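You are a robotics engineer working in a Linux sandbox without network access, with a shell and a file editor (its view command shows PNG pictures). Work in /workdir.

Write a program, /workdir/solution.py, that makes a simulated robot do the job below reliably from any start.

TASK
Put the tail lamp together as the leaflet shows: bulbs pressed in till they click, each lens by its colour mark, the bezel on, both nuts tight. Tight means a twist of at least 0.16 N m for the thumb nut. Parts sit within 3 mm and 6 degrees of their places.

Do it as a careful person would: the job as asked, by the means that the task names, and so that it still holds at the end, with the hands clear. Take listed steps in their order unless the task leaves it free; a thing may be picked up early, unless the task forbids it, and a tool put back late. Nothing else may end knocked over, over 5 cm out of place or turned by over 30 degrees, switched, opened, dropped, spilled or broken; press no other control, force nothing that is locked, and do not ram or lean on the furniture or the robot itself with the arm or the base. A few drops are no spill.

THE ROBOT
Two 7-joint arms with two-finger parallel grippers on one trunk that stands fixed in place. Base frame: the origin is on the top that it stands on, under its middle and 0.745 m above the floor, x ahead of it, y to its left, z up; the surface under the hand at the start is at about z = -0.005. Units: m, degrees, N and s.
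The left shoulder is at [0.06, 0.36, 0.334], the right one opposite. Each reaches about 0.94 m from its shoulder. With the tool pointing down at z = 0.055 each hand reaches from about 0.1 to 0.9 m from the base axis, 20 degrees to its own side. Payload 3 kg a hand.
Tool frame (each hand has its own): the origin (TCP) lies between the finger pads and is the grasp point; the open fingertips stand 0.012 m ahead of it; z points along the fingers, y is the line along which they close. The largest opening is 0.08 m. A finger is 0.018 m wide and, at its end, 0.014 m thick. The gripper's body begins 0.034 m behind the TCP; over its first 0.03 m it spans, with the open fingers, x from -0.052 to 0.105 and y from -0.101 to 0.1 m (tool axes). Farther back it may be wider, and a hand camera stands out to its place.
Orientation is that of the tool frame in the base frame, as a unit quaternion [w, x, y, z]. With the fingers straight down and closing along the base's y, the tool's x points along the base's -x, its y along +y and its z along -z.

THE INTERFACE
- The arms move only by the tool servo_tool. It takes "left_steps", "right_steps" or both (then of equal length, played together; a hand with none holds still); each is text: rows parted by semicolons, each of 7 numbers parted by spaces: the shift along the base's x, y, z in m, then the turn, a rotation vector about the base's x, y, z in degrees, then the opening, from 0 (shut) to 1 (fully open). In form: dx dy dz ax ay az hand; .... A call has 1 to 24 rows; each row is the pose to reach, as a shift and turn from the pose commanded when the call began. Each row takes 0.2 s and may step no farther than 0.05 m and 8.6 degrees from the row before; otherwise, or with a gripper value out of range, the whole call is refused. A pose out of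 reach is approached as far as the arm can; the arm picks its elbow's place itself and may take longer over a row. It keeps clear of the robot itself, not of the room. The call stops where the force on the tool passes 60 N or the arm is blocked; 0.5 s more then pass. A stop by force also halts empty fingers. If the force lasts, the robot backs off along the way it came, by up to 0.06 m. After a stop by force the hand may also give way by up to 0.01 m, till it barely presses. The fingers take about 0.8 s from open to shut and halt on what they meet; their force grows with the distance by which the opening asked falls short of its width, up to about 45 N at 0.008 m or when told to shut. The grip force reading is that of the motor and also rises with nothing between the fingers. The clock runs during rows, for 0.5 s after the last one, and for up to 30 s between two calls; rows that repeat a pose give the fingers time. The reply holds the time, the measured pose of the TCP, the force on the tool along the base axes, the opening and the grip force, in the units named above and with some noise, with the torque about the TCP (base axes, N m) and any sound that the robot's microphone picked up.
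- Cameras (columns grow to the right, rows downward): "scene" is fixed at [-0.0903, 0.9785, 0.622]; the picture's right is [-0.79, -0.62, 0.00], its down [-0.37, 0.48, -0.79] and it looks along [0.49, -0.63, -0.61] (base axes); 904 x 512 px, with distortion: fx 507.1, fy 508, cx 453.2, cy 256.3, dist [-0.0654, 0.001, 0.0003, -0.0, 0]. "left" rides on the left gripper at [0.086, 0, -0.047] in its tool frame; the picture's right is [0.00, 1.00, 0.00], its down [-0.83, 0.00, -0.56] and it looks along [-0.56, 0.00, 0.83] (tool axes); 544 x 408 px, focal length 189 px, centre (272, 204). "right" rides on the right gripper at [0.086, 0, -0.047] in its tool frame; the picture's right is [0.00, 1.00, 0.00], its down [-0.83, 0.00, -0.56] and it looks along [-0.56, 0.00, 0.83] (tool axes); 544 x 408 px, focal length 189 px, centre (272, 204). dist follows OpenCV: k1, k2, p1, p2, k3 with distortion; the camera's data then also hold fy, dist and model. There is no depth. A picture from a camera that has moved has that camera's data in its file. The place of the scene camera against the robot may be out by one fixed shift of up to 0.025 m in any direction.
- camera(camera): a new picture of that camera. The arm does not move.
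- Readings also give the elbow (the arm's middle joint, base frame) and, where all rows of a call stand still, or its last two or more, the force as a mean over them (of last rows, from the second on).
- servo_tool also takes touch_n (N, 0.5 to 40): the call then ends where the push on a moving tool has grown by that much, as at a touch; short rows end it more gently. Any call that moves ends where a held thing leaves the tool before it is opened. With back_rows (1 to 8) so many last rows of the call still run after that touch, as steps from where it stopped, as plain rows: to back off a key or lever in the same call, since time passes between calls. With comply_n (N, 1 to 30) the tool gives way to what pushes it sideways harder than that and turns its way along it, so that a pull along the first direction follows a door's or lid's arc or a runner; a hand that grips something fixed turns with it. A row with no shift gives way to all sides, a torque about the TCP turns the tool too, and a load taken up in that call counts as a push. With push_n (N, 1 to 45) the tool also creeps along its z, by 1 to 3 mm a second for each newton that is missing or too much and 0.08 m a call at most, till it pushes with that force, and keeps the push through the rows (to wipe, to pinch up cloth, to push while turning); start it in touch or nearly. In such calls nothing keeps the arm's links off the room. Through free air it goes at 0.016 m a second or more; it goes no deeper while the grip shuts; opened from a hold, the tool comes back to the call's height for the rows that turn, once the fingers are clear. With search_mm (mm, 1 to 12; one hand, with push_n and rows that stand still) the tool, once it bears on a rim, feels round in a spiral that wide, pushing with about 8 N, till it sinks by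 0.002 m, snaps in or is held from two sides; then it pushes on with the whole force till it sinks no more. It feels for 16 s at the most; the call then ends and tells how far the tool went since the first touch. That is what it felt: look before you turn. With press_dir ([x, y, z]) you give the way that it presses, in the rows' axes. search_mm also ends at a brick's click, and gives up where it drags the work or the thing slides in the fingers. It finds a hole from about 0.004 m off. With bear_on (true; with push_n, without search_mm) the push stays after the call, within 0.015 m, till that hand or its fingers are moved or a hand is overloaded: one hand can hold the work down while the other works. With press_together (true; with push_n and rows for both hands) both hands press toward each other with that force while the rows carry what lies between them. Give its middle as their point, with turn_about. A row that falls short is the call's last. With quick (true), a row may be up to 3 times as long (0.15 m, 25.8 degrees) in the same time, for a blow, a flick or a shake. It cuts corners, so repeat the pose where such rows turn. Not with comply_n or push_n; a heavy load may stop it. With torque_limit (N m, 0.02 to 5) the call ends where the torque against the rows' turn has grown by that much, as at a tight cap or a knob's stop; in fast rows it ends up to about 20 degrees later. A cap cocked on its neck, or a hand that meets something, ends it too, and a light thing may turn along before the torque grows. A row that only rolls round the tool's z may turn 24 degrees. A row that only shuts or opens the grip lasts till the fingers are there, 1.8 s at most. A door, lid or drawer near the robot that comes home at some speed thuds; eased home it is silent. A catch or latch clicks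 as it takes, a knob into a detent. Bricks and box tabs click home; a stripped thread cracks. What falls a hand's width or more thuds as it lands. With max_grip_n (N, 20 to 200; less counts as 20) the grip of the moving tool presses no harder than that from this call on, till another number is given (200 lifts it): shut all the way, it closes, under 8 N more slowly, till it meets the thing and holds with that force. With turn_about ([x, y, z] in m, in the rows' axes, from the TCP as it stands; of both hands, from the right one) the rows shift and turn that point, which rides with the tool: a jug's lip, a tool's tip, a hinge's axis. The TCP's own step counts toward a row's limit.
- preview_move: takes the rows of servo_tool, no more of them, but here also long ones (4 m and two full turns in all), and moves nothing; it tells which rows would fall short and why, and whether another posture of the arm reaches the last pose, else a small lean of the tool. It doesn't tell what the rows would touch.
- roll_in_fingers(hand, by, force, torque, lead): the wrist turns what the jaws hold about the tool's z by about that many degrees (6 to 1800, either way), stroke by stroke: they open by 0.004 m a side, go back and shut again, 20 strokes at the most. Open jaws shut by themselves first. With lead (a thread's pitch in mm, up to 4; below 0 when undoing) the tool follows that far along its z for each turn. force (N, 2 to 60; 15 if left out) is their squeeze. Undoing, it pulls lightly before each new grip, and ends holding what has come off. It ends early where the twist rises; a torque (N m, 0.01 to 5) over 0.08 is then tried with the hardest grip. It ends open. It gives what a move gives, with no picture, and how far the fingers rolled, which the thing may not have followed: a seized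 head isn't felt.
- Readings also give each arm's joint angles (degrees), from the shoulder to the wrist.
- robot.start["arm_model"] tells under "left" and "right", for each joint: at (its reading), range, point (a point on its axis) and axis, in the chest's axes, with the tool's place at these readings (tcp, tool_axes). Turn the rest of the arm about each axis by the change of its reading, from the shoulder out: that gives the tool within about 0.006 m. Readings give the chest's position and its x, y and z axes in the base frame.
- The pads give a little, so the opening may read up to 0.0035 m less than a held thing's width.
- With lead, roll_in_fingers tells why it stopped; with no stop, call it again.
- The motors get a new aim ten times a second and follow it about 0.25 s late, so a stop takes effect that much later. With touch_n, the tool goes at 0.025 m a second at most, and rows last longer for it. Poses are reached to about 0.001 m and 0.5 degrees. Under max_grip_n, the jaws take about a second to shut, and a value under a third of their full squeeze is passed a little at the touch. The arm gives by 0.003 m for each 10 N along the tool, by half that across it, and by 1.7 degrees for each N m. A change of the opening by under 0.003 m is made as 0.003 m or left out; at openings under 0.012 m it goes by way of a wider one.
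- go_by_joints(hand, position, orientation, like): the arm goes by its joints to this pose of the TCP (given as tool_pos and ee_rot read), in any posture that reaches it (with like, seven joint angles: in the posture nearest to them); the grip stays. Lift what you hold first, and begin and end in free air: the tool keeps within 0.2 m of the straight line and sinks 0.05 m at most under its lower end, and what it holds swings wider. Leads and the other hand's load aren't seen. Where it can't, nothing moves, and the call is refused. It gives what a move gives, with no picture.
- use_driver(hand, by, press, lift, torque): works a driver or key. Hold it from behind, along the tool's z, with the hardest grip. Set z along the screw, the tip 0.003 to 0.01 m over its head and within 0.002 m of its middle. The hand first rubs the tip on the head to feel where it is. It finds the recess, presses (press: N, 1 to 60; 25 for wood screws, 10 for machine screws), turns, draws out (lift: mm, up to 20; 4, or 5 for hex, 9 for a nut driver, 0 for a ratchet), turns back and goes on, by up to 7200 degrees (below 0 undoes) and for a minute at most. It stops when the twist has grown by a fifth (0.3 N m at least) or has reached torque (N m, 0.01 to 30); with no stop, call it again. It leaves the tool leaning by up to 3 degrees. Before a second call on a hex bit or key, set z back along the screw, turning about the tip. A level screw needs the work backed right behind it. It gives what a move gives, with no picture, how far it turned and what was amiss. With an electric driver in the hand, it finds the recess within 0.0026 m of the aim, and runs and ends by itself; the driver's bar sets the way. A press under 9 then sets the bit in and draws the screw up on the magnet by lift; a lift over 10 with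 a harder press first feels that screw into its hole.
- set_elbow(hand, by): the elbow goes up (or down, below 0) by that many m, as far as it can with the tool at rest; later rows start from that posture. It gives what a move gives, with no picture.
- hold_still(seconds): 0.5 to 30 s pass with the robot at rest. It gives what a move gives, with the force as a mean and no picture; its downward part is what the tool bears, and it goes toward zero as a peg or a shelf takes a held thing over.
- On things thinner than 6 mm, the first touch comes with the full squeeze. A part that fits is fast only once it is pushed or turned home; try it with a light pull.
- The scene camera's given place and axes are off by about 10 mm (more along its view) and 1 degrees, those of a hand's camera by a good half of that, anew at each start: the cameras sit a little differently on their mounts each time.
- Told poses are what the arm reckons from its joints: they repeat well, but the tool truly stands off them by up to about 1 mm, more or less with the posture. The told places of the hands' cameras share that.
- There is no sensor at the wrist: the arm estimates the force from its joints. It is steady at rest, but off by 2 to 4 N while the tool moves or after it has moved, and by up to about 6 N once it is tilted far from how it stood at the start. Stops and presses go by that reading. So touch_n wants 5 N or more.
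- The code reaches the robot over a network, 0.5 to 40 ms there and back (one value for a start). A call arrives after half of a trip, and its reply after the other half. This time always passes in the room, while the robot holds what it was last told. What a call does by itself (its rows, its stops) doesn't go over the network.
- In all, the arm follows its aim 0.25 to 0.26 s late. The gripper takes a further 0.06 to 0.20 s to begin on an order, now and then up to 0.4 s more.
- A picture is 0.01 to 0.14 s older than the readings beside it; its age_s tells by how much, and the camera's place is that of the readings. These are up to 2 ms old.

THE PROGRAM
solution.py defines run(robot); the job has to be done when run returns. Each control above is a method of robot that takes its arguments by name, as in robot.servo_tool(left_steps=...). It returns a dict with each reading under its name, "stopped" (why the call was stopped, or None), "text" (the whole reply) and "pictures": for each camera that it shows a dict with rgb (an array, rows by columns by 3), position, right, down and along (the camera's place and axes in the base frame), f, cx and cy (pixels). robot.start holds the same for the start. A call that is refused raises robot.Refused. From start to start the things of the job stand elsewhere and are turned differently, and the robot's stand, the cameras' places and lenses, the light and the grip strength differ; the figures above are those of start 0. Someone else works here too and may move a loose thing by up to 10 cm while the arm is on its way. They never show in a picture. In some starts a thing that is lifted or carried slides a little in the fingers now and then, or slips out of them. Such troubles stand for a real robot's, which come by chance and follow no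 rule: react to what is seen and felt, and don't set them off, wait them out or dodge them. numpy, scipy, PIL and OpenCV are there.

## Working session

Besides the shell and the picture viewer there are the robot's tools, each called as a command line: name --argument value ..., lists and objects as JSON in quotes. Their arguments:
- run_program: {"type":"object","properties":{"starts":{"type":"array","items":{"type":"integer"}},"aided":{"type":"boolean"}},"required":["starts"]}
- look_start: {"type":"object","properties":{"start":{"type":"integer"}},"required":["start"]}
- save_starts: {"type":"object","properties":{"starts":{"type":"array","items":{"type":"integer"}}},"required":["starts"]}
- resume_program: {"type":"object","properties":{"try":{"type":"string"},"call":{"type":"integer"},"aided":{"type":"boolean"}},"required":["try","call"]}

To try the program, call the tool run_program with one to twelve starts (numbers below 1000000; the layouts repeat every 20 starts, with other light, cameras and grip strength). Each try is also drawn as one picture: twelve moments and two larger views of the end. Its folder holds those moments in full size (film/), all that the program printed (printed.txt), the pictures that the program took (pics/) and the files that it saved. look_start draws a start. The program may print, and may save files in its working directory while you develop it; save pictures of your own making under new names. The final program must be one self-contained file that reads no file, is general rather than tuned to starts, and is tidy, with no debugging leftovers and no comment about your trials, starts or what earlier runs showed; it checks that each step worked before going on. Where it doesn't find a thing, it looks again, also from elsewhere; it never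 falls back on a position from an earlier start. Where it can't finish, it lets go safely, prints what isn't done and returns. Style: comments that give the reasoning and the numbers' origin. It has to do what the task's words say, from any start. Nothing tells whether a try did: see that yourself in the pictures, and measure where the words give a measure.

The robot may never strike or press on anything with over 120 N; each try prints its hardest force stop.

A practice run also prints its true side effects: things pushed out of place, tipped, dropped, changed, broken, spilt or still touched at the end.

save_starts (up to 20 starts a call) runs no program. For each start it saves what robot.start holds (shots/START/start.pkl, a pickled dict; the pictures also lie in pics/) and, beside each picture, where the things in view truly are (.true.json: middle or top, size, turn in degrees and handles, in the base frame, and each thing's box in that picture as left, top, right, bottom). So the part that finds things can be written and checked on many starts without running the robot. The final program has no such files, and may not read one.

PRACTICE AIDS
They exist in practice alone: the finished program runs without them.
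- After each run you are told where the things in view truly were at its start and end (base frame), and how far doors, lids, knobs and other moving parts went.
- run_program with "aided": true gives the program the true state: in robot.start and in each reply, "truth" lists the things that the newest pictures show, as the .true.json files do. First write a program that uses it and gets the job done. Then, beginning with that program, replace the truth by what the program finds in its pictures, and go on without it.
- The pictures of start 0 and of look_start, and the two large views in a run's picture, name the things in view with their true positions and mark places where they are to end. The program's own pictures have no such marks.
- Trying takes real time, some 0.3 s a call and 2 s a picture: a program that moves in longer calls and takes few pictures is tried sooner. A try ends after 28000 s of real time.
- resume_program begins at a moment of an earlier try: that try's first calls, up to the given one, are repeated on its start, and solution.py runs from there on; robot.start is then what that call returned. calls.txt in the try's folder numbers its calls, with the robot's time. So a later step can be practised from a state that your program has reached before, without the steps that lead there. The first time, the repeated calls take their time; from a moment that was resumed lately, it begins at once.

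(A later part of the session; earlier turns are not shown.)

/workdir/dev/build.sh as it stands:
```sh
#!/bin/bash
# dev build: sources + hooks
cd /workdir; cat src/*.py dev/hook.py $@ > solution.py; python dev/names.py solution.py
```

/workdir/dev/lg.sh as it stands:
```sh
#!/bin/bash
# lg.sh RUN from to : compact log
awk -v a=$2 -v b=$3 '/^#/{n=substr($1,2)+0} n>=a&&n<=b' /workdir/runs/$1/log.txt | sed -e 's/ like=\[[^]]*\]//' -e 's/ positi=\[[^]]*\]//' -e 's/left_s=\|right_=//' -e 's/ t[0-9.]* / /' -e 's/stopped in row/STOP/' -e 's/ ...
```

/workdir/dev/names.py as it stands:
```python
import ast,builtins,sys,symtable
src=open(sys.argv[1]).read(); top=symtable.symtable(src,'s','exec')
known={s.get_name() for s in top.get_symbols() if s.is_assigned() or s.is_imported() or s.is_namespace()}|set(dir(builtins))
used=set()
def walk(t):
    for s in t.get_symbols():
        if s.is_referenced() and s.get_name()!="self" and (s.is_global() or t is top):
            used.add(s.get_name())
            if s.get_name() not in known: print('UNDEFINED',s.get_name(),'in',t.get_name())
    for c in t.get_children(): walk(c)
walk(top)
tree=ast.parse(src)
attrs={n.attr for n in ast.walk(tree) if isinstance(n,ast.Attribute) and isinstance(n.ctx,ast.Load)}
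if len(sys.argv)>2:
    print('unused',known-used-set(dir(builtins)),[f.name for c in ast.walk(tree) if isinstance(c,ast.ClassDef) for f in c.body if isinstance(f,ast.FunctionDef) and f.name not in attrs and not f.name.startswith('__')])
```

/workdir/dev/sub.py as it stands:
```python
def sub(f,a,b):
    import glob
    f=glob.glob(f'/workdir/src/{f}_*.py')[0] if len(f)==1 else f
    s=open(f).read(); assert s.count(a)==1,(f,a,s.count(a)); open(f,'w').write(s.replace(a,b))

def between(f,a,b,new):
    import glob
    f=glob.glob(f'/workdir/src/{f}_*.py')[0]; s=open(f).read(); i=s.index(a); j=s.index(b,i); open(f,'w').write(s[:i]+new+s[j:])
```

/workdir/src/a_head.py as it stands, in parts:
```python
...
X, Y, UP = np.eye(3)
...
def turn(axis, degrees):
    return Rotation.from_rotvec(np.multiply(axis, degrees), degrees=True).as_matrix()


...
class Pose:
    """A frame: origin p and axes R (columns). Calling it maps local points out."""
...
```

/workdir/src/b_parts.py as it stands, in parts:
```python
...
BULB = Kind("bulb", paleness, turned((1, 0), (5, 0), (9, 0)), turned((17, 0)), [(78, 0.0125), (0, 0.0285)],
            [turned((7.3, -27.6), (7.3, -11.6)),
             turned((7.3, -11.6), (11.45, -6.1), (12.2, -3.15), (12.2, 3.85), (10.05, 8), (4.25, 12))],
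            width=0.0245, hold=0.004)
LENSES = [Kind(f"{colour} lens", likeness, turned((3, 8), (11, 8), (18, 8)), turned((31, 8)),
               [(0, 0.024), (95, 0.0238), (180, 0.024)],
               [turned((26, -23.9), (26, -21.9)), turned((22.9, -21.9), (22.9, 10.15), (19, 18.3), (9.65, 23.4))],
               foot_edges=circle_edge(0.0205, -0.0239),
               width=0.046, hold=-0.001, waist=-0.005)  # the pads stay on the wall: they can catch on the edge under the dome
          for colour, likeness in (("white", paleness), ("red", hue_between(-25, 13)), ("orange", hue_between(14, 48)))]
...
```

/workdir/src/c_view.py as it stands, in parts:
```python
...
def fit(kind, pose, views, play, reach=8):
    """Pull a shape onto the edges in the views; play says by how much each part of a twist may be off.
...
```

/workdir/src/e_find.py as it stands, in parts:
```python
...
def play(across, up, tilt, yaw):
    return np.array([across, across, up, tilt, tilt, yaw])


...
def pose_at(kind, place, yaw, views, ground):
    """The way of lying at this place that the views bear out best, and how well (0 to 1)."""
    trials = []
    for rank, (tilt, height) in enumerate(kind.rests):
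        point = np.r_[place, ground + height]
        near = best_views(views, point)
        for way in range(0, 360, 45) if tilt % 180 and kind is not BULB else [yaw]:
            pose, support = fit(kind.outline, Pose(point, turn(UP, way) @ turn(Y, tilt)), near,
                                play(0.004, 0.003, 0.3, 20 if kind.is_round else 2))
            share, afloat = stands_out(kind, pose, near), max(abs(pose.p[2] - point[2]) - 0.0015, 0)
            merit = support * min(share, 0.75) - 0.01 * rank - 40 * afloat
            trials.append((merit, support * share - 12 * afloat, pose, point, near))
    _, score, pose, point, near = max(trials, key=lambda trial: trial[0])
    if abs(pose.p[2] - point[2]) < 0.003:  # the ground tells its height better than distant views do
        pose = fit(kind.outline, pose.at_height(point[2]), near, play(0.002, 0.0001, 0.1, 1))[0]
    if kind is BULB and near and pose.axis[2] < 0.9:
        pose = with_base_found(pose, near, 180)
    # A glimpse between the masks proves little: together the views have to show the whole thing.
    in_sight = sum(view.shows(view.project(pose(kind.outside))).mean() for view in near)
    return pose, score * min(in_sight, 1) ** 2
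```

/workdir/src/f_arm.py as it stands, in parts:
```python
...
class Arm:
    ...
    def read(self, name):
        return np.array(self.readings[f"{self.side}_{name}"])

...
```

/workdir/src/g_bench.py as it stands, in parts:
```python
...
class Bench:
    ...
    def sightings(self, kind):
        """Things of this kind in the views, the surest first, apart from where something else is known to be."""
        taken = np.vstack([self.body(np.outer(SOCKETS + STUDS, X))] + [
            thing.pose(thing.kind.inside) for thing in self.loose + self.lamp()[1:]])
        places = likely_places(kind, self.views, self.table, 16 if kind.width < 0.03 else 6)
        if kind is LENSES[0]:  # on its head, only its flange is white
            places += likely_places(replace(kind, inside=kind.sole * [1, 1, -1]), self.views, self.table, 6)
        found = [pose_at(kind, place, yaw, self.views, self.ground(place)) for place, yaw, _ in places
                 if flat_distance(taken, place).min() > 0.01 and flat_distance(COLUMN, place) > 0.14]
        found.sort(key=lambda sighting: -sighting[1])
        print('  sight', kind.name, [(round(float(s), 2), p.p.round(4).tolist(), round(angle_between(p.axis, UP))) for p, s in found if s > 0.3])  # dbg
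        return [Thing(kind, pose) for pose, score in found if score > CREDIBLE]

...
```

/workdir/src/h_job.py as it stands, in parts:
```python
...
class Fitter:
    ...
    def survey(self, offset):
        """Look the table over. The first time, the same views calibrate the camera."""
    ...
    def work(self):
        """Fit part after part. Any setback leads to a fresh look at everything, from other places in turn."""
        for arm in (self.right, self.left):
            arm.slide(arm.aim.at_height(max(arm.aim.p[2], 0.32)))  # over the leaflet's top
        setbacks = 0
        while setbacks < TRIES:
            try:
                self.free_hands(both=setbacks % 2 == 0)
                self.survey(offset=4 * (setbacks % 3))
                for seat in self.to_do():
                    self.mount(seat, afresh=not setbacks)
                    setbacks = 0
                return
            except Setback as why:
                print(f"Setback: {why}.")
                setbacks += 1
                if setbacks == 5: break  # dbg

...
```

```bash
cd /workdir && cat > /tmp/e.py <<'EOF'
exec(open('dev/sub.py').read())
sub('e','''        for way in range(0, 360, 45) if tilt % 180 and kind is not BULB else [yaw]:
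            pose, support = fit(kind.outline, Pose(point, turn(UP, way) @ turn(Y, tilt)), near,
                                play(0.004, 0.003, 0.3, 20 if kind.is_round else 2))
''','''        for way in range(0, 360, 45) if tilt % 180 and kind is not BULB else [yaw]:
            pose = Pose(point, turn(UP, way) @ turn(Y, tilt))
            if kind in LENSES:  # the map smears a tall thing out along the line of sight
                pose, _ = fit(kind, pose, near, play(0.01, 0.0005, 0.1, 10), reach=14)
            pose, support = fit(kind.outline, pose, near, play(0.004, 0.003, 0.3, 20 if kind.is_round else 2))
''')
sub('g','16 if kind.width < 0.03 else 6)','16 if kind.width < 0.03 else 9)')
sub('h','self.survey(offset=4 * (setbacks % 3))','self.survey(offset=(0, 4, -4)[setbacks % 3])')
EOF
python /tmp/e.py; dev/build.sh; cat dev/lib.py | head -30; time python dev/tloose.py '[:1]' '044*' '040*' '046*'
```

```text
import glob,pickle,sys,time,json
for _f in sorted(glob.glob('/workdir/src/[a-z]_*.py')): exec(compile(open(_f).read(),_f,'exec'))
np.set_printoptions(suppress=True,precision=3,linewidth=200)
def shots(run):
    out=[]; f=open(run+'/shots.pk','rb')
    while True:
        try: s=pickle.load(f)
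        except Exception: return out
        s['rgb']=cv2.imdecode(s['rgb'],1); out.append(s)
def view(s,corr=Pose(),cast=1): return View(s,Pose(*s['pose']),s['gap'],corr,cast)
def montage(ims,nc,name='dev/m.png'):
    ims=[np.uint8(np.clip(i,0,255)) for i in ims]
    while len(ims)%nc: ims.append(ims[0]*0)
    cv2.imwrite(name,np.vstack([np.hstack(ims[r:r+nc]) for r in range(0,len(ims),nc)])[...,::-1])
def load(run):
    S=shots(run); cast=colour_cast([view(s) for s in S[:6]])
    try: p,R,z=pickle.load(open(run+'/cal.pk','rb'))
    except OSError: c,z=calibrate([view(s,cast=cast) for s in S[:6]]); p,R=c.p,c.R; pickle.dump((p,R,z),open(run+'/cal.pk','wb'))
    V=[view(s,Pose(p,R),cast) for s in S]
    for s,v in zip(S,V): v.truth=s['truth'] or []; v.tag=s['tag']
    return V,z
def true(v,name): return [t for t in v.truth if name in t['name']]
def crop(v,p,half,size=300,marks=(),gamma=.8):
    c=v.project(np.array(p)); sc=size/(2*half*v.focal/v.camera.local(p)[2]); M=np.array([[sc,0,size/2-sc*c[0]],[0,sc,size/2-sc*c[1]]])
    im=np.uint8(255*(np.clip(cv2.warpAffine(v.rgb,M,(size,size),flags=cv2.INTER_CUBIC),0,255)/255)**gamma)
    for uv,col in marks:
        for u in uv: cv2.circle(im,np.int32(np.round((u-c)*sc+size/2)),1,col,-1)
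    return im
040_start11 #6 9 | 
040_start12 #6 9 | 
040_start14 #6 9 | 
040_start15 #6 9 | 
040_start16 #6 9 | 
040_start17 #6 9 | 
040_start18 #6 9 | 
040_start19 #6 9 | 
044_start200 #6 9 | 
044_start201 #6 9 | 
044_start202 #6 9 | 
044_start203 #6 9 | 
044_start204 #6 9 | 
044_start212 #6 9 | 
044_start216 #6 9 | 
044_start218 #6 9 | 
046_start205 #6 9 | 
046_start207 #6 9 | 
real	5m49.871s
user	6m7.551s
sys	0m1.961s
```

run_program --starts '[212,203,204,206,208,209,210,211]' --aided true

```text
start 212: the program ran to its end; ended at 1422 s after 912 calls; force stops 0; side effects: none; picture: runs/047_start212/film.png
truly, at the start (base frame, m): lamp body middle [0.29, 0.156, 0.018], turned -138.0 degrees; orange lens middle [0.31, 0.464, 0.026], turned -88.0 degrees; red lens middle [0.304, 0.634, 0.026], turned -88.0 degrees; white lens middle [0.317, 0.549, 0.026], turned -88.0 degrees; chrome bezel middle [0.337, -0.109, 0.014], turned 1.0 degrees; pearl bulb middle [0.142, 0.602, 0.014], turned -132.0 degrees; pearl bulb middle [0.181, 0.559, 0.014], turned 77.0 degrees; pearl bulb middle [0.229, 0.531, 0.014], turned 127.0 degrees; thumb nut middle [0.223, 0.349, 0.008], turned 131.0 degrees; thumb nut middle [0.319, -0.185, 0.012], turned -89.0 degrees; tail lamp leaflet middle [0.568, 0.21, 0.131], turned -84.0 degrees; black parts tray middle [0.338, -0.139, 0.006], turned -89.0 degrees; black parts tray middle [0.267, 0.547, 0.006], turned -88.0 degrees
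truly, at the end (base frame, m): lamp body middle [0.291, 0.153, 0.018], turned -138.0 degrees; orange lens middle [0.333, 0.19, 0.038], turned 171.0 degrees; red lens middle [0.291, 0.153, 0.038], turned 1.0 degrees; white lens middle [0.249, 0.116, 0.038], turned 159.0 degrees; chrome bezel middle [0.291, 0.153, 0.022], turned -138.0 degrees; thumb nut middle [0.21, 0.081, 0.035], turned -89.0 degrees; thumb nut middle [0.372, 0.225, 0.035], turned -126.0 degrees; black parts tray middle [0.267, 0.547, 0.006], turned -88.0 degrees; red t-shirt middle [0.344, -0.378, 0.028], its own corners (two of the hem, then the upper outer ends) [[0.367, -0.386, 0.004], [0.336, -0.375, 0.055], [0.244, -0.387, 0.004], [0.439, -0.365, 0.004]], the middle of its top edge [0.244, -0.301, 0.006], 23% lying open; shallow basket middle [0.344, -0.365, 0.024], turned 6.0 degrees
calls 912 shots 70 cpu 52

start 203: the program ran to its end; ended at 1313 s after 831 calls; force stops 0; side effects: none; picture: runs/047_start203/film.png
truly, at the start (base frame, m): lamp body middle [0.35, 0.276, 0.017], turned -81.0 degrees; orange lens middle [0.341, 0.477, 0.026], turned -83.0 degrees; red lens middle [0.319, 0.645, 0.026], turned -83.0 degrees; white lens middle [0.34, 0.562, 0.026], turned -83.0 degrees; chrome bezel middle [0.437, -0.078, 0.013], turned 4.0 degrees; pearl bulb middle [0.168, 0.634, 0.014], turned -37.0 degrees; pearl bulb middle [0.177, 0.571, 0.014], turned -118.0 degrees; pearl bulb middle [0.215, 0.495, 0.014], turned 132.0 degrees; thumb nut middle [0.267, 0.452, 0.011], turned -163.0 degrees; tail lamp leaflet middle [0.582, 0.24, 0.131], turned -83.0 degrees; black parts tray middle [0.439, -0.108, 0.005], turned -86.0 degrees
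truly, at the end (base frame, m): lamp body middle [0.35, 0.276, 0.017], turned -81.0 degrees; orange lens middle [0.341, 0.332, 0.038], turned -129.0 degrees; red lens middle [0.35, 0.276, 0.038], turned 52.0 degrees; white lens middle [0.358, 0.221, 0.038], turned -159.0 degrees; chrome bezel middle [0.349, 0.276, 0.021], turned 99.0 degrees; thumb nut middle [0.366, 0.169, 0.034], turned -19.0 degrees; thumb nut middle [0.334, 0.383, 0.034], turned 94.0 degrees; black parts tray middle [0.29, 0.556, 0.005], turned -83.0 degrees; red t-shirt middle [0.373, -0.354, 0.027], its own corners (two of the hem, then the upper outer ends) [[0.396, -0.362, 0.004], [0.366, -0.351, 0.055], [0.274, -0.365, 0.003], [0.468, -0.339, 0.003]], the middle of its top edge [0.272, -0.28, 0.006], 23% lying open; shallow basket middle [0.373, -0.341, 0.023], turned 7.0 degrees
calls 831 shots 62 cpu 49

start 204: the program ran to its end; ended at 1159 s after 712 calls; force stops 0; side effects: none; picture: runs/047_start204/film.png
truly, at the start (base frame, m): lamp body middle [0.323, 0.175, 0.012], turned 51.0 degrees; orange lens middle [0.385, 0.409, 0.02], turned -88.0 degrees; red lens middle [0.38, 0.579, 0.02], turned -88.0 degrees; white lens middle [0.392, 0.494, 0.02], turned -88.0 degrees; chrome bezel middle [0.336, -0.155, 0.008], turned 1.0 degrees; pearl bulb middle [0.264, 0.57, 0.008], turned 87.0 degrees; pearl bulb middle [0.3, 0.54, 0.008], turned 146.0 degrees; pearl bulb middle [0.231, 0.51, 0.008], turned 134.0 degrees; thumb nut middle [0.245, 0.389, 0.006], turned 25.0 degrees; thumb nut middle [0.317, -0.23, 0.006], turned -89.0 degrees; tail lamp leaflet middle [0.603, 0.068, 0.125], turned -90.0 degrees
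truly, at the end (base frame, m): lamp body middle [0.321, 0.175, 0.012], turned 51.0 degrees; orange lens middle [0.286, 0.132, 0.032], turned -174.0 degrees; red lens middle [0.322, 0.175, 0.032], turned 176.0 degrees; white lens middle [0.356, 0.219, 0.032], turned 156.0 degrees; chrome bezel middle [0.321, 0.175, 0.016], turned 51.0 degrees; thumb nut middle [0.389, 0.26, 0.029], turned 23.0 degrees; thumb nut middle [0.254, 0.091, 0.029], turned -114.0 degrees; black parts tray middle [0.342, 0.492, 0.0], turned -88.0 degrees; red t-shirt middle [0.338, -0.421, 0.022], its own corners (two of the hem, then the upper outer ends) [[0.36, -0.431, -0.002], [0.331, -0.418, 0.049], [0.238, -0.423, -0.002], [0.434, -0.415, -0.002]], the middle of its top edge [0.244, -0.338, 0.0], 23% lying open; shallow basket middle [0.339, -0.408, 0.018], turned 2.0 degrees
calls 712 shots 62 cpu 43

start 206: the program ran to its end; ended at 1330 s after 830 calls; force stops 0; side effects: none; picture: runs/047_start206/film.png
truly, at the start (base frame, m): lamp body middle [0.304, 0.14, 0.014], turned 46.0 degrees; orange lens middle [0.363, 0.35, 0.022], turned -94.0 degrees; red lens middle [0.376, 0.52, 0.022], turned -94.0 degrees; white lens middle [0.38, 0.434, 0.022], turned -94.0 degrees; chrome bezel middle [0.334, -0.17, 0.01], turned -18.0 degrees; pearl bulb middle [0.22, 0.515, 0.01], turned -174.0 degrees; pearl bulb middle [0.303, 0.49, 0.01], turned 107.0 degrees; pearl bulb middle [0.232, 0.458, 0.01], turned 93.0 degrees; thumb nut middle [0.268, 0.344, 0.008], turned -94.0 degrees; thumb nut middle [0.292, -0.235, 0.008], turned -108.0 degrees; tail lamp leaflet middle [0.61, 0.1, 0.127], turned -88.0 degrees; black parts tray middle [0.33, 0.438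, 0.002], turned -94.0 degrees
truly, at the end (base frame, m): lamp body middle [0.303, 0.14, 0.014], turned 46.0 degrees; orange lens middle [0.265, 0.099, 0.034], turned -162.0 degrees; red lens middle [0.303, 0.14, 0.034], turned 178.0 degrees; white lens middle [0.342, 0.18, 0.034], turned 153.0 degrees; chrome bezel middle [0.304, 0.139, 0.018], turned -134.0 degrees; thumb nut middle [0.228, 0.062, 0.031], turned 4.0 degrees; thumb nut middle [0.378, 0.218, 0.031], turned -140.0 degrees; red t-shirt middle [0.34, -0.469, 0.023], its own corners (two of the hem, then the upper outer ends) [[0.362, -0.479, 0.0], [0.333, -0.466, 0.051], [0.24, -0.47, 0.0], [0.436, -0.463, 0.0]], the middle of its top edge [0.246, -0.385, 0.002], 23% lying open; shallow basket middle [0.341, -0.456, 0.02], turned 2.0 degrees; black parts tray middle [0.33, 0.438, 0.002], turned -94.0 degrees
calls 830 shots 71 cpu 61

start 208: the program ran to its end; ended at 1457 s after 918 calls; force stops 0; side effects: none; picture: runs/047_start208/film.png
truly, at the start (base frame, m): lamp body middle [0.29, 0.356, 0.01], turned 153.0 degrees; orange lens middle [0.355, 0.546, 0.018], turned -87.0 degrees; red lens middle [0.345, 0.715, 0.018], turned -87.0 degrees; white lens middle [0.36, 0.631, 0.018], turned -87.0 degrees; chrome bezel middle [0.339, -0.023, 0.006], turned 6.0 degrees; pearl bulb middle [0.212, 0.704, 0.006], turned 136.0 degrees; pearl bulb middle [0.297, 0.661, 0.006], turned 90.0 degrees; pearl bulb middle [0.222, 0.599, 0.006], turned 141.0 degrees; thumb nut middle [0.261, 0.527, 0.004], turned -87.0 degrees; thumb nut middle [0.328, -0.1, 0.004], turned -84.0 degrees; tail lamp leaflet middle [0.579, 0.293, 0.123], turned -87.0 degrees; black parts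 tray middle [0.343, -0.053, -0.002], turned -84.0 degrees; black parts tray middle [0.31, 0.628, -0.002], turned -87.0 degrees
truly, at the end (base frame, m): lamp body middle [0.331, 0.345, 0.01], turned 117.0 degrees; orange lens middle [0.357, 0.295, 0.03], turned 66.0 degrees; red lens middle [0.331, 0.345, 0.03], turned -40.0 degrees; white lens middle [0.306, 0.395, 0.03], turned 27.0 degrees; chrome bezel middle [0.331, 0.344, 0.014], turned -63.0 degrees; thumb nut middle [0.281, 0.441, 0.027], turned -100.0 degrees; black parts tray middle [0.31, 0.628, -0.002], turned -87.0 degrees; red t-shirt middle [0.33, -0.285, 0.019], its own corners (two of the hem, then the upper outer ends) [[0.353, -0.295, -0.004], [0.323, -0.282, 0.047], [0.23, -0.29, -0.004], [0.426, -0.277, -0.004]], the middle of its top edge [0.234, -0.204, -0.002], 23% lying open
calls 918 shots 73 cpu 65

start 209: the program ran to its end; ended at 913 s after 586 calls; force stops 0; side effects: none; picture: runs/047_start209/film.png
truly, at the start (base frame, m): lamp body middle [0.312, 0.223, 0.015], turned 44.0 degrees; orange lens middle [0.314, 0.548, 0.024], turned -82.0 degrees; red lens middle [0.291, 0.716, 0.024], turned -82.0 degrees; white lens middle [0.312, 0.633, 0.024], turned -82.0 degrees; chrome bezel middle [0.323, -0.033, 0.011], turned 11.0 degrees; pearl bulb middle [0.207, 0.688, 0.012], turned 7.0 degrees; pearl bulb middle [0.204, 0.649, 0.021], turned -82.0 degrees; pearl bulb middle [0.245, 0.599, 0.012], turned 115.0 degrees; thumb nut middle [0.243, 0.457, 0.005], turned -6.0 degrees; thumb nut middle [0.318, -0.11, 0.009], turned -79.0 degrees; tail lamp leaflet middle [0.577, 0.242, 0.129], turned -80.0 degrees; black parts tray middle [0.329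, -0.062, 0.003], turned -79.0 degrees; black parts tray middle [0.263, 0.626, 0.003], turned -82.0 degrees
truly, at the end (base frame, m): lamp body middle [0.304, 0.222, 0.015], turned 49.0 degrees; orange lens middle [0.267, 0.179, 0.036], turned -18.0 degrees; red lens middle [0.303, 0.222, 0.036], turned -73.0 degrees; white lens middle [0.341, 0.264, 0.036], turned -33.0 degrees; chrome bezel middle [0.296, 0.488, 0.013], turned -45.0 degrees; thumb nut middle [0.243, 0.457, 0.005], turned -6.0 degrees; thumb nut middle [0.318, -0.11, 0.009], turned -79.0 degrees; black parts tray middle [0.263, 0.626, 0.003], turned -82.0 degrees; red t-shirt middle [0.366, -0.297, 0.025], its own corners (two of the hem, then the upper outer ends) [[0.388, -0.305, 0.002], [0.358, -0.295, 0.053], [0.266, -0.309, 0.001], [0.46, -0.282, 0.001]], the middle of its top edge [0.263, -0.224, 0.004], 23% lying open
calls 586 shots 91 cpu 128

start 210: the program ran to its end; ended at 954 s after 603 calls; force stops 0; side effects: none; picture: runs/047_start210/film.png
truly, at the start (base frame, m): lamp body middle [0.404, 0.291, 0.01], turned -73.0 degrees; orange lens middle [0.41, 0.494, 0.019], turned -90.0 degrees; red lens middle [0.41, 0.664, 0.019], turned -90.0 degrees; white lens middle [0.42, 0.579, 0.019], turned -90.0 degrees; chrome bezel middle [0.37, -0.069, 0.006], turned 2.0 degrees; pearl bulb middle [0.247, 0.683, 0.006], turned -168.0 degrees; pearl bulb middle [0.284, 0.604, 0.006], turned -100.0 degrees; pearl bulb middle [0.33, 0.522, 0.006], turned 161.0 degrees; thumb nut middle [0.3, 0.464, 0.004], turned -34.0 degrees; thumb nut middle [0.352, -0.144, 0.004], turned -88.0 degrees; black parts tray middle [0.37, 0.579, -0.002], turned -90.0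 degrees; tail lamp leaflet middle [0.612, 0.219, 0.123], turned -92.0 degrees; black parts tray middle [0.371, -0.099, -0.002], turned -88.0 degrees
truly, at the end (base frame, m): lamp body middle [0.393, 0.29, 0.01], turned -78.0 degrees; orange lens middle [0.382, 0.345, 0.031], turned -157.0 degrees; red lens middle [0.393, 0.291, 0.031], turned -119.0 degrees; white lens middle [0.405, 0.236, 0.031], turned -157.0 degrees; chrome bezel middle [0.352, -0.042, 0.008], turned -29.0 degrees; thumb nut middle [0.3, 0.464, 0.004], turned -34.0 degrees; thumb nut middle [0.353, -0.143, 0.004], turned -88.0 degrees; black parts tray middle [0.37, 0.579, -0.002], turned -90.0 degrees; red t-shirt middle [0.339, -0.335, 0.02], its own corners (two of the hem, then the upper outer ends) [[0.361, -0.345, -0.004], [0.332, -0.331, 0.048], [0.239, -0.334, -0.004], [0.435, -0.331, -0.004]], the middle of its top edge [0.248, -0.249, -0.002], 23% lying open; shallow basket middle [0.341, -0.321, 0.016], turned 0.0 degrees
calls 603 shots 107 cpu 130

start 211: the program ran to its end; ended at 922 s after 595 calls; force stops 0; side effects: lamp bezel on the floor; picture: runs/047_start211/film.png
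truly, at the start (base frame, m): lamp body middle [0.283, 0.148, 0.018], turned 22.0 degrees; orange lens middle [0.357, 0.359, 0.027], turned -85.0 degrees; red lens middle [0.343, 0.528, 0.027], turned -85.0 degrees; white lens middle [0.36, 0.444, 0.027], turned -85.0 degrees; chrome bezel middle [0.329, -0.208, 0.014], turned 2.0 degrees; pearl bulb middle [0.285, 0.555, 0.015], turned 28.0 degrees; pearl bulb middle [0.254, 0.499, 0.015], turned -52.0 degrees; pearl bulb middle [0.298, 0.391, 0.015], turned 79.0 degrees; thumb nut middle [0.236, 0.318, 0.012], turned -57.0 degrees; thumb nut middle [0.312, -0.284, 0.012], turned -88.0 degrees; tail lamp leaflet middle [0.586, 0.053, 0.132], turned -85.0 degrees; black parts tray middle [0.31, 0.44, 0.006], turned -85.0 degrees
truly, at the end (base frame, m): lamp body middle [0.283, 0.148, 0.018], turned 22.0 degrees; orange lens middle [0.231, 0.127, 0.039], turned -173.0 degrees; red lens middle [0.283, 0.148, 0.039], turned 156.0 degrees; white lens middle [0.335, 0.169, 0.039], turned 166.0 degrees; thumb nut middle [0.236, 0.318, 0.012], turned -57.0 degrees; thumb nut middle [0.312, -0.284, 0.012], turned -88.0 degrees; red t-shirt middle [0.354, -0.472, 0.028], its own corners (two of the hem, then the upper outer ends) [[0.376, -0.482, 0.005], [0.346, -0.47, 0.056], [0.253, -0.48, 0.004], [0.449, -0.462, 0.004]], the middle of its top edge [0.255, -0.394, 0.007], 23% lying open; shallow basket middle [0.354, -0.459, 0.024], turned 5.0 degrees; black parts tray middle [0.31, 0.44, 0.006], turned -85.0 degrees
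calls 595 shots 90 cpu 114
```

```bash
cd /workdir && python dev/sm.py '047*' | grep -E "^---|thumb|bezel|Not f|The tail|!|\[" | cut -c1-260
```

```text
--- 047_start203
bulb: g-0.0M r0.21 !#122 the bulb had to be moved into the open.
bulb: F10/3.0 g6.0 r0.31 h65 h90 h90[1.1, -0.1, 10.7, -4.5, -0.4] s12.3 s2.9 click40.7 F63/0.7
bulb: g-0.0 r0.29 h63[-0.4, -0.0, 3.8, 51.7, 20.1] h87 h93 s2.3 click37.4 F72/1.1
bezel: g3.2 r0.58 h77 h78 s-0.0 F71/0.2
thumb: g6.6 r0.63 h63[0.2, 0.1, 12.9, -0.2, 0.1] h70[-0.0, -0.0, 13.6, -0.4, 0.1] s5.8..1o..................ooooooooXXXX F82/0.2
thumb: g6.6 r0.23 h77 h81 s5.4......................ooooXXXX F80/0.1
The tail lamp is assembled.
--- 047_start204
bulb: g-1.9M r0.31 !#123 the bulb had to be moved into the open.
bezel: g2.5 r0.58 h82 h79 s1.2 F77/0.1
thumb: g6.6 r0.64 h83 h83 s5.8......................ooooXXXX F88/0.3
thumb: g2.6 r0.19 h77 h82 s6.0......................ooooXXXX F88/0.4
The tail lamp is assembled.
--- 047_start206
bulb: g2.7 r0.28 h71[0.3, -0.0, 3.7, 54.2, 13.8] h84 h93 s2.4 click38.8 F86/1.0
bulb: g2.8 r0.23 h84[0.1, 0.0, 4.0, 53.1, -18.1] h89 h92 s2.3 click35.6 F90/1.1
bulb: g1.2M r0.19 !#201 the bulb had to be moved into the open.
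white: g6.6 r0.33 [#367 LEFT TOOL] !#373 the white lens has slipped out of the fingers.
bezel: g3.3 r0.60 h82[-0.1, 0.0, 12.4, 0.1, 0.0] h85[0.2, -0.2, 12.5, 0.0, 0.1] s0.0 F75/0.6
thumb: g6.6 r0.21 h81 h79 s5.8.......1o1o.....1o........ooooXXXX F89/0.4
thumb: g6.6 r0.64 h78 h83 s6.0...................1o..ooooooooXXXX F83/0.3
The tail lamp is assembled.
--- 047_start208
bulb: g6.6 r0.23 g4.6 r0.38 h80[0.9, 0.0, 3.9, 54.4, -14.3] h87[1.2, -0.1, 8.4, -2.2, -0.3] h91[1.0, -0.0, 8.4, -2.3, -0.3] s2.6 click25.2 F66/1.0
bulb: g5.2 r0.38 h89[-0.1, 0.1, 4.3, 55.4, -5.2] h85 h86 s2.5 click33.2 F69/1.0
bulb: g4.7 r0.28 h88[-0.1, 0.1, 4.2, 55.1, -10.9] h82 h80 s2.3 click22.5 F66/1.2
red: g6.3 r0.46 [#330 LEFT TOOL] !#330 the red lens has slipped out of the fingers.
red: F0/4.9 g6.4 r0.46 [#364 LEFT TOOL] !#364 the red lens has slipped out of the fingers.
bezel: g2.9 r0.47 h80 h83 s-0.1 F78/0.4
thumb: g6.6 r0.53 h83 h82 s6.1.....1o..1o.............oooooooXXXX F82/0.4
thumb: g6.4 r0.26 h83 h85 s5.6..1o....1o...........1o...ooooooXoXXXX F80/0.2
The tail lamp is assembled.
--- 047_start209
bulb: g-0.5M r0.30 !#106 the bulb had to be moved into the open.
bulb: F10/4.9 g6.3 r0.32 h87 h66[1.3, -0.3, 8.4, -12.6, -1.1] h76[1.8, 0.4, 8.6, -12.2, 0.4] s0.3 click0.8 F64/0.9
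bulb: g-1.8M r0.36 !#221 the bulb had to be moved into the open.
bulb: F10/3.1 g6.3 r0.33 h88 h62[-0.3, 1.0, 4.9, -10.0, 2.2] h77[0.7, 0.1, 7.7, -1.7, -0.1] s0.7 click2.0 F66/1.0
orang: g6.5 r0.32 [#313 LEFT TOOL] !#313 the orange lens has slipped out of the fingers.
orang: F0/5.5 g6.5 r0.33 h59[1.1, 0.3, -0.0, -0.1, 0.1] h64 s-0.1 F68/0.9
white: g6.6 r0.37 h65 h59[0.8, 0.1, -1.4, -0.1, -0.1] s6.4 s1.2 b0.53 F64/1.2
bezel: g2.3 r0.47 [#504 LEFT TOOL] !#504 the left arm was stopped on its way.
bezel: F4/5.5 !#531 no bezel is to be seen.
bezel: F5/4.5 !#549 no bezel is to be seen.
bezel: F3/5.3 !#567 no bezel is to be seen.
bezel: F4/5.1 !#585 no bezel is to be seen.
Not fitted: 1 bezel, 2 thumb nut.
--- 047_start210
bulb: g6.5 r0.35 g-0.5M r0.32 !#64 the bulb had to be moved into the open.
bulb: g-2.1M r0.34 !#162 the bulb had to be moved into the open.
bulb: g-5.6M r0.38 !#258 the bulb had to be moved into the open.
orang: g6.5 r0.37 fo0.1 !#338 the orange lens is not where it was.
bezel: g3.8 r0.53 h78 h80[-0.6, -0.8, 9.7, 0.2, 0.1] s22.3 s22.1 !#478 the bezel did not find its seat. [#496  thud] [#496 LEFT TOOL] !#496 the left arm was stopped on its way.
bezel: F8/1.0 g-13.4 r0.50 !#534 the fingers met something beside the bezel.
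bezel: F9/0.8 g-14.9 r0.50 !#567 the fingers met something beside the bezel.
bezel: F13/1.4 g-11.7 r0.50 !#600 the fingers met something beside the bezel.
Not fitted: 1 bezel, 2 thumb nut.
--- 047_start211
bulb: g-0.6M r0.24 !#130 the bulb had to be moved into the open.
bulb: F7/3.7 g6.3 r0.39 h64 h74[0.1, -0.1, 9.8, -1.8, -0.5] h80[0.1, 0.1, 9.9, -1.8, -1.0] s3.0 click35.6 F74/0.8
bulb: g-2.8M r0.29 !#234 the bulb had to be moved into the open.
bulb: F14/0.1 g-4.4M r0.33 fo0.47 !#281 the bulb had to be moved into the open.
bezel: g2.0 r0.63 [#500  thud, thud] [#500 LEFT TOOL] !#500 the left arm was stopped on its way.
bezel: !#531 the bezel has slipped out of the fingers.
bezel: F8/1.8 !#558 no bezel is to be seen.
bezel: F4/3.8 !#576 no bezel is to be seen.
bezel: F2/5.2 !#594 no bezel is to be seen.
Not fitted: 1 bezel, 2 thumb nut.
--- 047_start212
bulb: g0.8 r0.27 h79[-4.0, 0.3, 3.5, 52.9, -18.9] h87[0.5, -0.0, 3.7, -1.9, -6.7] h87[0.7, 0.1, 3.4, -2.0, -7.3] s3.2 click26.4 F70/1.3
bulb: g-3.6M r0.24 !#197 the bulb had to be moved into the open.
bezel: g3.6 r0.55 h83 h83 s0.4 F76/0.4
thumb: g6.6 r0.60 h79 h83 s6.1....1o.......1o.1o1o......oXooooooXXXX F81/0.1
thumb: g6.6M r0.16 !#669 the thumb nut had to be moved into the open.
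thumb: F0/4.2 g6.6 r0.32 h78 h86 s5.9...........1o1Xo...1o..1o1o..oXoooooXoXXXX F81/0.2
The tail lamp is assembled.
```

```bash
cd /workdir && dev/lg.sh 047_start209 488 508 230; echo; dev/lg.sh 047_start211 486 503 230; echo; dev/lg.sh 047_start210 456 498 230
```

```text
#488 l 3x[0 0 -0.0089 0 0 0 0.81] touch_=6 -> [0.3234 -0.0317 0.0349] F[-2.3 -1.7 2.0] Tz0.03 g0.0645/0.0 q[53 24 3 141 -4 16 -120]  
#490 shot 66
  follow 0.87 [ 0.1 -0.3 -0.2]
    truth chrome bezel [0.323, -0.033, 0.011] err [ 0.   1.1 -0.4] tilt 0 0.1 yaw 11.0 11.3
#491 l 1x[0.0001 -0.0003 0 0 0 -0 0.81] -> [0.3234 -0.0317 0.035] F[-2.5 -1.6 2.0] Tz0.04 g0.0645/0.0 q[53 24 3 141 -4 16 -120]  
#492 l 7x[0 0 -0.0183 0 0 0 0.81] touch_=6 -> [0.3237 -0.0317 0.0165] F[-0.4 -1.2 0.5] Tz0.09 g0.0645/0.0 q[53 27 2 140 -5 14 -120]  
#493 l 1x[0 0 0 0 0 0 0] max_gr=30 -> [0.3236 -0.0316 0.0166] F[-0.1 -1.2 1.3] Tz0.11 g0.0575/31.6 q[53 27 2 140 -5 14 -120]  
#494 l 5x[0 0 0.0984 0 0 0 0] -> [0.3233 -0.0312 0.1148] F[0.2 -2.6 1.1] Tz-0.07 g0.0575/32.2 q[50 11 6 143 -3 27 -122]  
#495 l 5x[-0.0764 0.1138 0.01 -0 0 0 0] -> [0.247 0.0826 0.1255] F[-0.4 -2.3 0.5] Tz-0.12 g0.0575/32.1 q[50 -10 8 168 3 22 -126]  
#496 go_by l -> [0.2278 0.6507 0.1248] F[-1.1 -2.3 -1.4] Tz-0.14 g0.0575/32.0 q[-57 -9 -3 168 -2 21 -123]  
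#497 go_by l -> [0.2357 0.6884 0.1343] F[-0.6 -2.1 -0.2] Tz0.08 g0.0573/30.7 q[-61 -7 1 166 20 14 -110]  
#498 go_by l -> [0.2255 0.721 0.1396] F[-1.5 -1.3 -0.3] Tz-0.04 g0.0573/31.4 q[-67 -4 8 163 44 8 -99]  
#499 go_by l -> [0.1999 0.7375 0.1408] F[-1.1 -2.7 1.9] Tz-0.01 g0.0573/31.2 q[-64 -1 6 160 69 1 -90]  
#500 go_by l -> [0.1717 0.7317 0.1349] F[-1.4 -1.5 0.0] Tz-0.08 g0.0573/31.5 q[-63 1 5 158 91 -5 -78]  
#501 go_by l -> [0.1522 0.7003 0.1232] F[-1.6 -0.2 -1.4] Tz-0.12 g0.0573/30.8 q[-87 4 31 154 118 -12 -70]  
#502 go_by l -> [0.1558 0.6502 0.1161] F[-1.2 -1.1 1.0] Tz0.06 g0.0573/30.6 q[-99 6 43 152 139 -19 -56]  
#503 go_by l -> [0.1877 0.5898 0.1193] F[-1.2 -2.0 -0.3] Tz-0.05 g0.0573/31.4 q[-107 9 52 150 162 -26 -44]  
#504 go_by l -> [0.2886 0.4918 0.1198] F[-2.9 -1.6 -0.2] Tz-0.16 g0.0004/0.0 q[-76 9 52 150 163 -26 -62] stopped (left hand): the held thing left the tool; the comma 
Setback: the left arm was stopped on its way.
#505 l 1x[0.001 0.0006 0.0002 -0.31 -0.36 0 0] -> [0.288 0.4943 0.1204] F[-0.8 -2.5 -1.3] Tz0.13 g0.0/22.2 q[-78 9 52 150 164 -26 -63]  
#506 go_by l -> [0.1924 0.5897 0.1203] F[-1.4 -1.5 0.6] Tz-0.23 g0.0/21.6 q[-107 9 52 150 163 -26 -62]  
#507 go_by l -> [0.1609 0.6491 0.1164] F[-1.3 -2.1 -0.5] Tz-0.15 g0.0/21.2 q[-101 7 46 152 140 -20 -60]  
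#508 go_by l -> [0.1563 0.6994 0.1237] F[-0.8 -1.7 1.9] Tz-0.1 g0.0/21.1 q[-96 4 40 155 117 -12 -58]  

#486 l 1x[0 0 0 0 0 0 0.81] max_gr=200 -> [0.328 -0.2102 0.1153] F[-0.1 -1.1 -0.6] Tz0.02 g0.0647/0.2 q[60 31 5 110 -4 40 -122]  
#487 l 24x[0 0 -0.0694 0 0 0 0.81] touch_=6 -> [0.3283 -0.2101 0.0457] F[-0.8 -0.5 1.6] Tz0.01 g0.0647/0.2 q[60 39 5 108 -6 33 -121]  
#488 l 2x[0 0 -0.0058 0 0 0 0.81] touch_=6 -> [0.3283 -0.2101 0.0401] F[0.0 -1.3 1.7] Tz-0.04 g0.0647/0.1 q[60 40 5 108 -6 33 -121]  
#490 shot 64
  follow 0.92 [-0.   0.4  0.1]
    truth chrome bezel [0.329, -0.208, 0.014] err [-0.2 -1.5  1.8] tilt 0 0.2 yaw 2.0 1.5
#491 l 1x[-0 0.0004 0 0 0 0 0.81] -> [0.3289 -0.2095 0.0402] F[-0.3 -0.9 0.8] Tz0.08 g0.0647/0.1 q[60 40 5 108 -6 32 -121]  
#492 l 6x[0 0 -0.018 0 0 0 0.81] touch_=6 -> [0.3286 -0.2096 0.0221] F[0.4 -1.0 0.8] Tz-0.03 g0.0647/0.2 q[61 42 4 107 -5 31 -122]  
#493 l 1x[0 0 0 0 0 0 0] max_gr=30 -> [0.3287 -0.2098 0.022] F[-1.0 -1.2 1.7] Tz-0.11 g0.0576/28.4 q[61 42 4 107 -5 32 -122]  
#494 l 5x[0 0 0.0932 0 0 0 0] -> [0.3288 -0.2093 0.1154] F[-1.2 -0.7 -1.8] Tz-0.03 g0.0576/28.8 q[59 31 6 109 -5 40 -122]  
#495 l 10x[-0.1258 0.2665 0.01 -0 0 0 0] -> [0.2029 0.0574 0.1251] F[0.0 -2.8 -1.3] Tz-0.05 g0.0576/28.3 q[57 -10 9 168 4 22 -127]  
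#496 go_by l -> [0.2276 0.6505 0.1247] F[0.3 -0.8 -0.9] Tz-0.09 g0.0573/27.4 q[-57 -9 -3 168 -1 21 -124]  
#497 go_by l -> [0.2345 0.6875 0.1337] F[-0.4 -2.1 -1.8] Tz0.13 g0.0573/27.2 q[-62 -7 2 166 21 14 -112]  
#498 go_by l -> [0.2239 0.7199 0.14] F[-0.7 -1.3 -1.3] Tz0.1 g0.0573/27.9 q[-68 -4 8 163 45 8 -101]  
#499 go_by l -> [0.1999 0.7368 0.1411] F[-0.1 0.4 -0.2] Tz0.1 g0.0573/27.1 q[-65 -2 7 160 68 1 -90]  
#500 go_by l -> [0.1766 0.7349 0.138] F[0.4 -1.7 -0.4] Tz0.02 g0.0394/0.2 q[-64 0 6 159 84 -4 -78] stopped (left hand): the held thing left the tool; the comma heard: thud, thud
Setback: the left arm was stopped on its way.
#501 l 3x[-0.0171 -0.055 -0.013 -20.29 7.97 0.25 0] -> [0.1593 0.6799 0.1248] F[-0.8 -0.2 0.3] Tz-0.15 g0.0/37.0 q[-96 -10 27 168 12 22 -16]  
#502 go_by l -> [0.2266 0.7016 0.2401] F[-1.6 -2.4 -1.8] Tz-0.02 g0.0/37.3 q[-66 -7 2 138 -1 73 -3]  

#456 l 24x[0 0 -0.0703 0 0 0 0.81] touch_=6 -> [0.3704 -0.0692 0.0444] F[1.3 -0.2 0.8] Tz-0.06 g0.064/0.1 q[54 28 0 130 -1 22 45]  
#457 l 5x[0 0 -0.0147 0 0 0 0.81] touch_=6 -> [0.3703 -0.0693 0.0299] F[1.4 0.5 0.4] Tz-0.17 g0.064/0.0 q[54 30 0 129 -1 21 45]  
#459 shot 75
  follow 0.9 [-0.3  0.1  0. ]
    truth chrome bezel [0.37, -0.069, 0.006] err [-0.2 -0.2 -0. ] tilt 0 0.0 yaw 2.0 1.8
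#460 l 1x[-0.0003 0.0001 0 -0 -0 0 0.81] -> [0.3703 -0.0693 0.03] F[1.3 0.6 0.4] Tz-0.16 g0.064/0.1 q[54 30 0 129 -1 21 45]  
#461 l 7x[0 0 -0.018 0 0 0 0.81] touch_=6 -> [0.3699 -0.0687 0.0118] F[0.9 1.1 0.3] Tz0.08 g0.064/0.1 q[54 33 0 129 -1 19 45]  
#462 l 1x[0 0 0 0 0 0 0] max_gr=30 -> [0.3699 -0.0686 0.0118] F[0.8 1.1 0.3] Tz0.08 g0.0577/27.3 q[54 33 0 129 -1 19 45]  
#463 l 6x[0 0 0.103 0 0 0 0] -> [0.3697 -0.0688 0.1144] F[2.2 -0.4 -1.9] Tz-0.08 g0.0577/26.3 q[53 18 1 132 -1 31 45]  
#464 l 7x[-0.1137 0.1576 0.01 0 0 0 0] -> [0.2558 0.0885 0.1251] F[2.2 0.1 -0.4] Tz-0.04 g0.0577/27.0 q[52 -10 2 168 1 22 44]  
#465 go_by l -> [0.3872 0.2913 0.1251] F[1.5 -0.6 -1.2] Tz-0.09 g0.0577/26.4 q[13 -10 -2 168 -1 21 -77]  
#466 l 1x[0.0048 -0.001 -0.01 0.19 -0.23 0 0] -> [0.3923 0.29 0.1149] F[1.2 0.8 -0.1] Tz-0.09 g0.0577/27.1 q[13 -6 -2 167 0 19 -77]  
#468 shot 76
  held 0.78 [ 0.1 -0.5  5.9] [0.1 0.2]
    truth chrome bezel [0.392, 0.29, 0.108] err [-0.2  0.1  0.7] tilt 0 0.1 yaw -78.0 -77.9
  body 0.83 [-0. -0. -0.  0. -0. -0.]
    truth lamp body [0.393, 0.29, 0.01] err [-0.4  0.  -0.1] tilt 0 0.0 yaw -78.0 -77.7
#469 l 5x[0.0005 -0.0001 -0.0452 -0.06 0.09 0.08 0] -> [0.393 0.2903 0.0698] F[0.8 -1.2 0.4] Tz-0.28 g0.0577/26.5 q[13 5 -1 166 1 9 -78]  
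#471 shot 77
  held 0.8 [-0.6 -0.8  9.7] [0.2 0.1]
    truth chrome bezel [0.393, 0.29, 0.06] err [-0.8 -0.2 -0.2] tilt 0 0.2 yaw -78.0 -77.9
  body 0.87 [-0.   0.1 -0.   0.  -0.   0. ]
    truth lamp body [0.393, 0.29, 0.01] err [-0.4  0.1 -0.1] tilt 0 0.0 yaw -78.0 -77.7
#472 l 1x[0.0002 0.0008 0.0037 0.09 0.12 -0.01 0] -> [0.3933 0.2907 0.0732] F[0.7 -1.2 0.0] Tz-0.26 g0.0577/26.9 q[13 4 -1 166 1 10 -78]  
#473 l 3x[0 0 -0.011 0 0 0 0] -> [0.3932 0.2906 0.0621] F[2.2 0.5 0.4] Tz-0.01 g0.0577/26.6 q[13 7 -1 166 1 8 -78]  
#474 l 24x[0.0006 -0.001 -0.0069 0 0 0 0] touch_=20 -> [0.3939 0.2902 0.0554] F[0.7 -1.1 0.3] Tz-0.05 g0.0577/27.2 q[13 8 -1 165 1 6 -78]  
#475 l 24x[0 0 -0.0072 0 0 0 0] touch_=20 -> [0.3935 0.291 0.0522] F[-0.7 6.5 13.3] Tz0.15 g0.0577/26.9 q[13 9 -1 165 0 6 -78]  
#476 l 24x[0 0 -0.0072 0 0 0 0] touch_=20 -> [0.3938 0.2913 0.0505] F[1.1 0.8 -1.5] Tz0.02 g0.0577/26.7 q[13 10 -2 165 0 6 -77] STOP 20 changed 
#477 l 11x[0 0 -0.031 0 0 0 0] touch_=6 -> [0.394 0.2915 0.0458] F[0.7 0.1 0.4] Tz0.01 g0.0577/26.9 q[13 11 -2 164 0 5 -77] STOP 4 changed  
  short 6 22.3 off [0.8 0.7]
#478 l 9x[0 0 -0.0263 0 0 0 0] touch_=12 -> [0.3938 0.2915 0.0456] F[0.8 0.1 1.5] Tz-0.11 g0.0577/26.9 q[13 11 -1 164 0 5 -77] STOP 3 changed  
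  short 12 22.1 off [0.8 0.5]
Setback: the bezel did not find its seat.
#479 l 4x[0 0 0.0694 0 0 0 0] -> [0.3939 0.2921 0.1148] F[1.2 0.5 -0.8] Tz-0.1 g0.0577/26.9 q[13 -6 -2 167 -1 20 -76]  
#480 l 1x[-0.0057 0.0012 0.01 -0.32 -0.16 0 0] -> [0.3884 0.2927 0.1251] F[1.8 1.2 -0.3] Tz-0.03 g0.0577/27.3 q[13 -9 -2 168 -1 21 -77]  
#481 go_by l -> [0.2263 0.7012 0.2407] F[1.4 0.9 -0.3] Tz-0.27 g0.0577/26.8 q[-63 -7 0 138 -2 74 -3]  
#483 shot 78
#484 go_by l -> [0.3917 0.5445 0.2404] F[1.4 0.2 -1.4] Tz-0.11 g0.0577/26.8 q[-30 -7 2 138 -1 73 -3]  
#486 shot 79
#487 go_by l -> [0.4074 0.324 0.2403] F[1.5 0.5 -0.8] Tz0.09 g0.0577/26.9 q[3 -8 4 140 -1 78 -3]  
#489 shot 80
#490 go_by l -> [0.3461 0.1114 0.24] F[1.3 -0.5 -0.9] Tz0.06 g0.0577/27.4 q[35 -7 6 138 -1 73 -4]  
#492 shot 81
#493 go_by l -> [0.3669 -0.131 0.2398] F[2.7 0.0 -0.2] Tz0.11 g0.0574/25.6 q[63 26 -5 94 1 86 -5]  
#495 shot 82
#496 go_by l -> [0.3649 -0.0744 0.2622] F[1.8 -0.1 0.4] Tz0.06 g0.0374/0.0 q[56 11 -2 112 5 74 12] stopped (left hand): the held thing left the tool; the comma heard: thud
Setback: the left arm was stopped on its way.
#497 l 5x[0.0049 0.0052 -0.1472 -7.45 -16.66 28.82 0] -> [0.3691 -0.0709 0.1128] F[1.1 -0.1 0.9] Tz-0.16 g0.0/17.6 q[59 18 -5 131 3 31 42]  
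#498 l 24x[0 0 -0.0708 0 0 0 0] touch_=6 -> [0.3695 -0.0714 0.0421] F[-0.4 0.4 0.9] Tz-0.15 g0.0/17.9 q[59 28 -4 129 6 23 40]  
```

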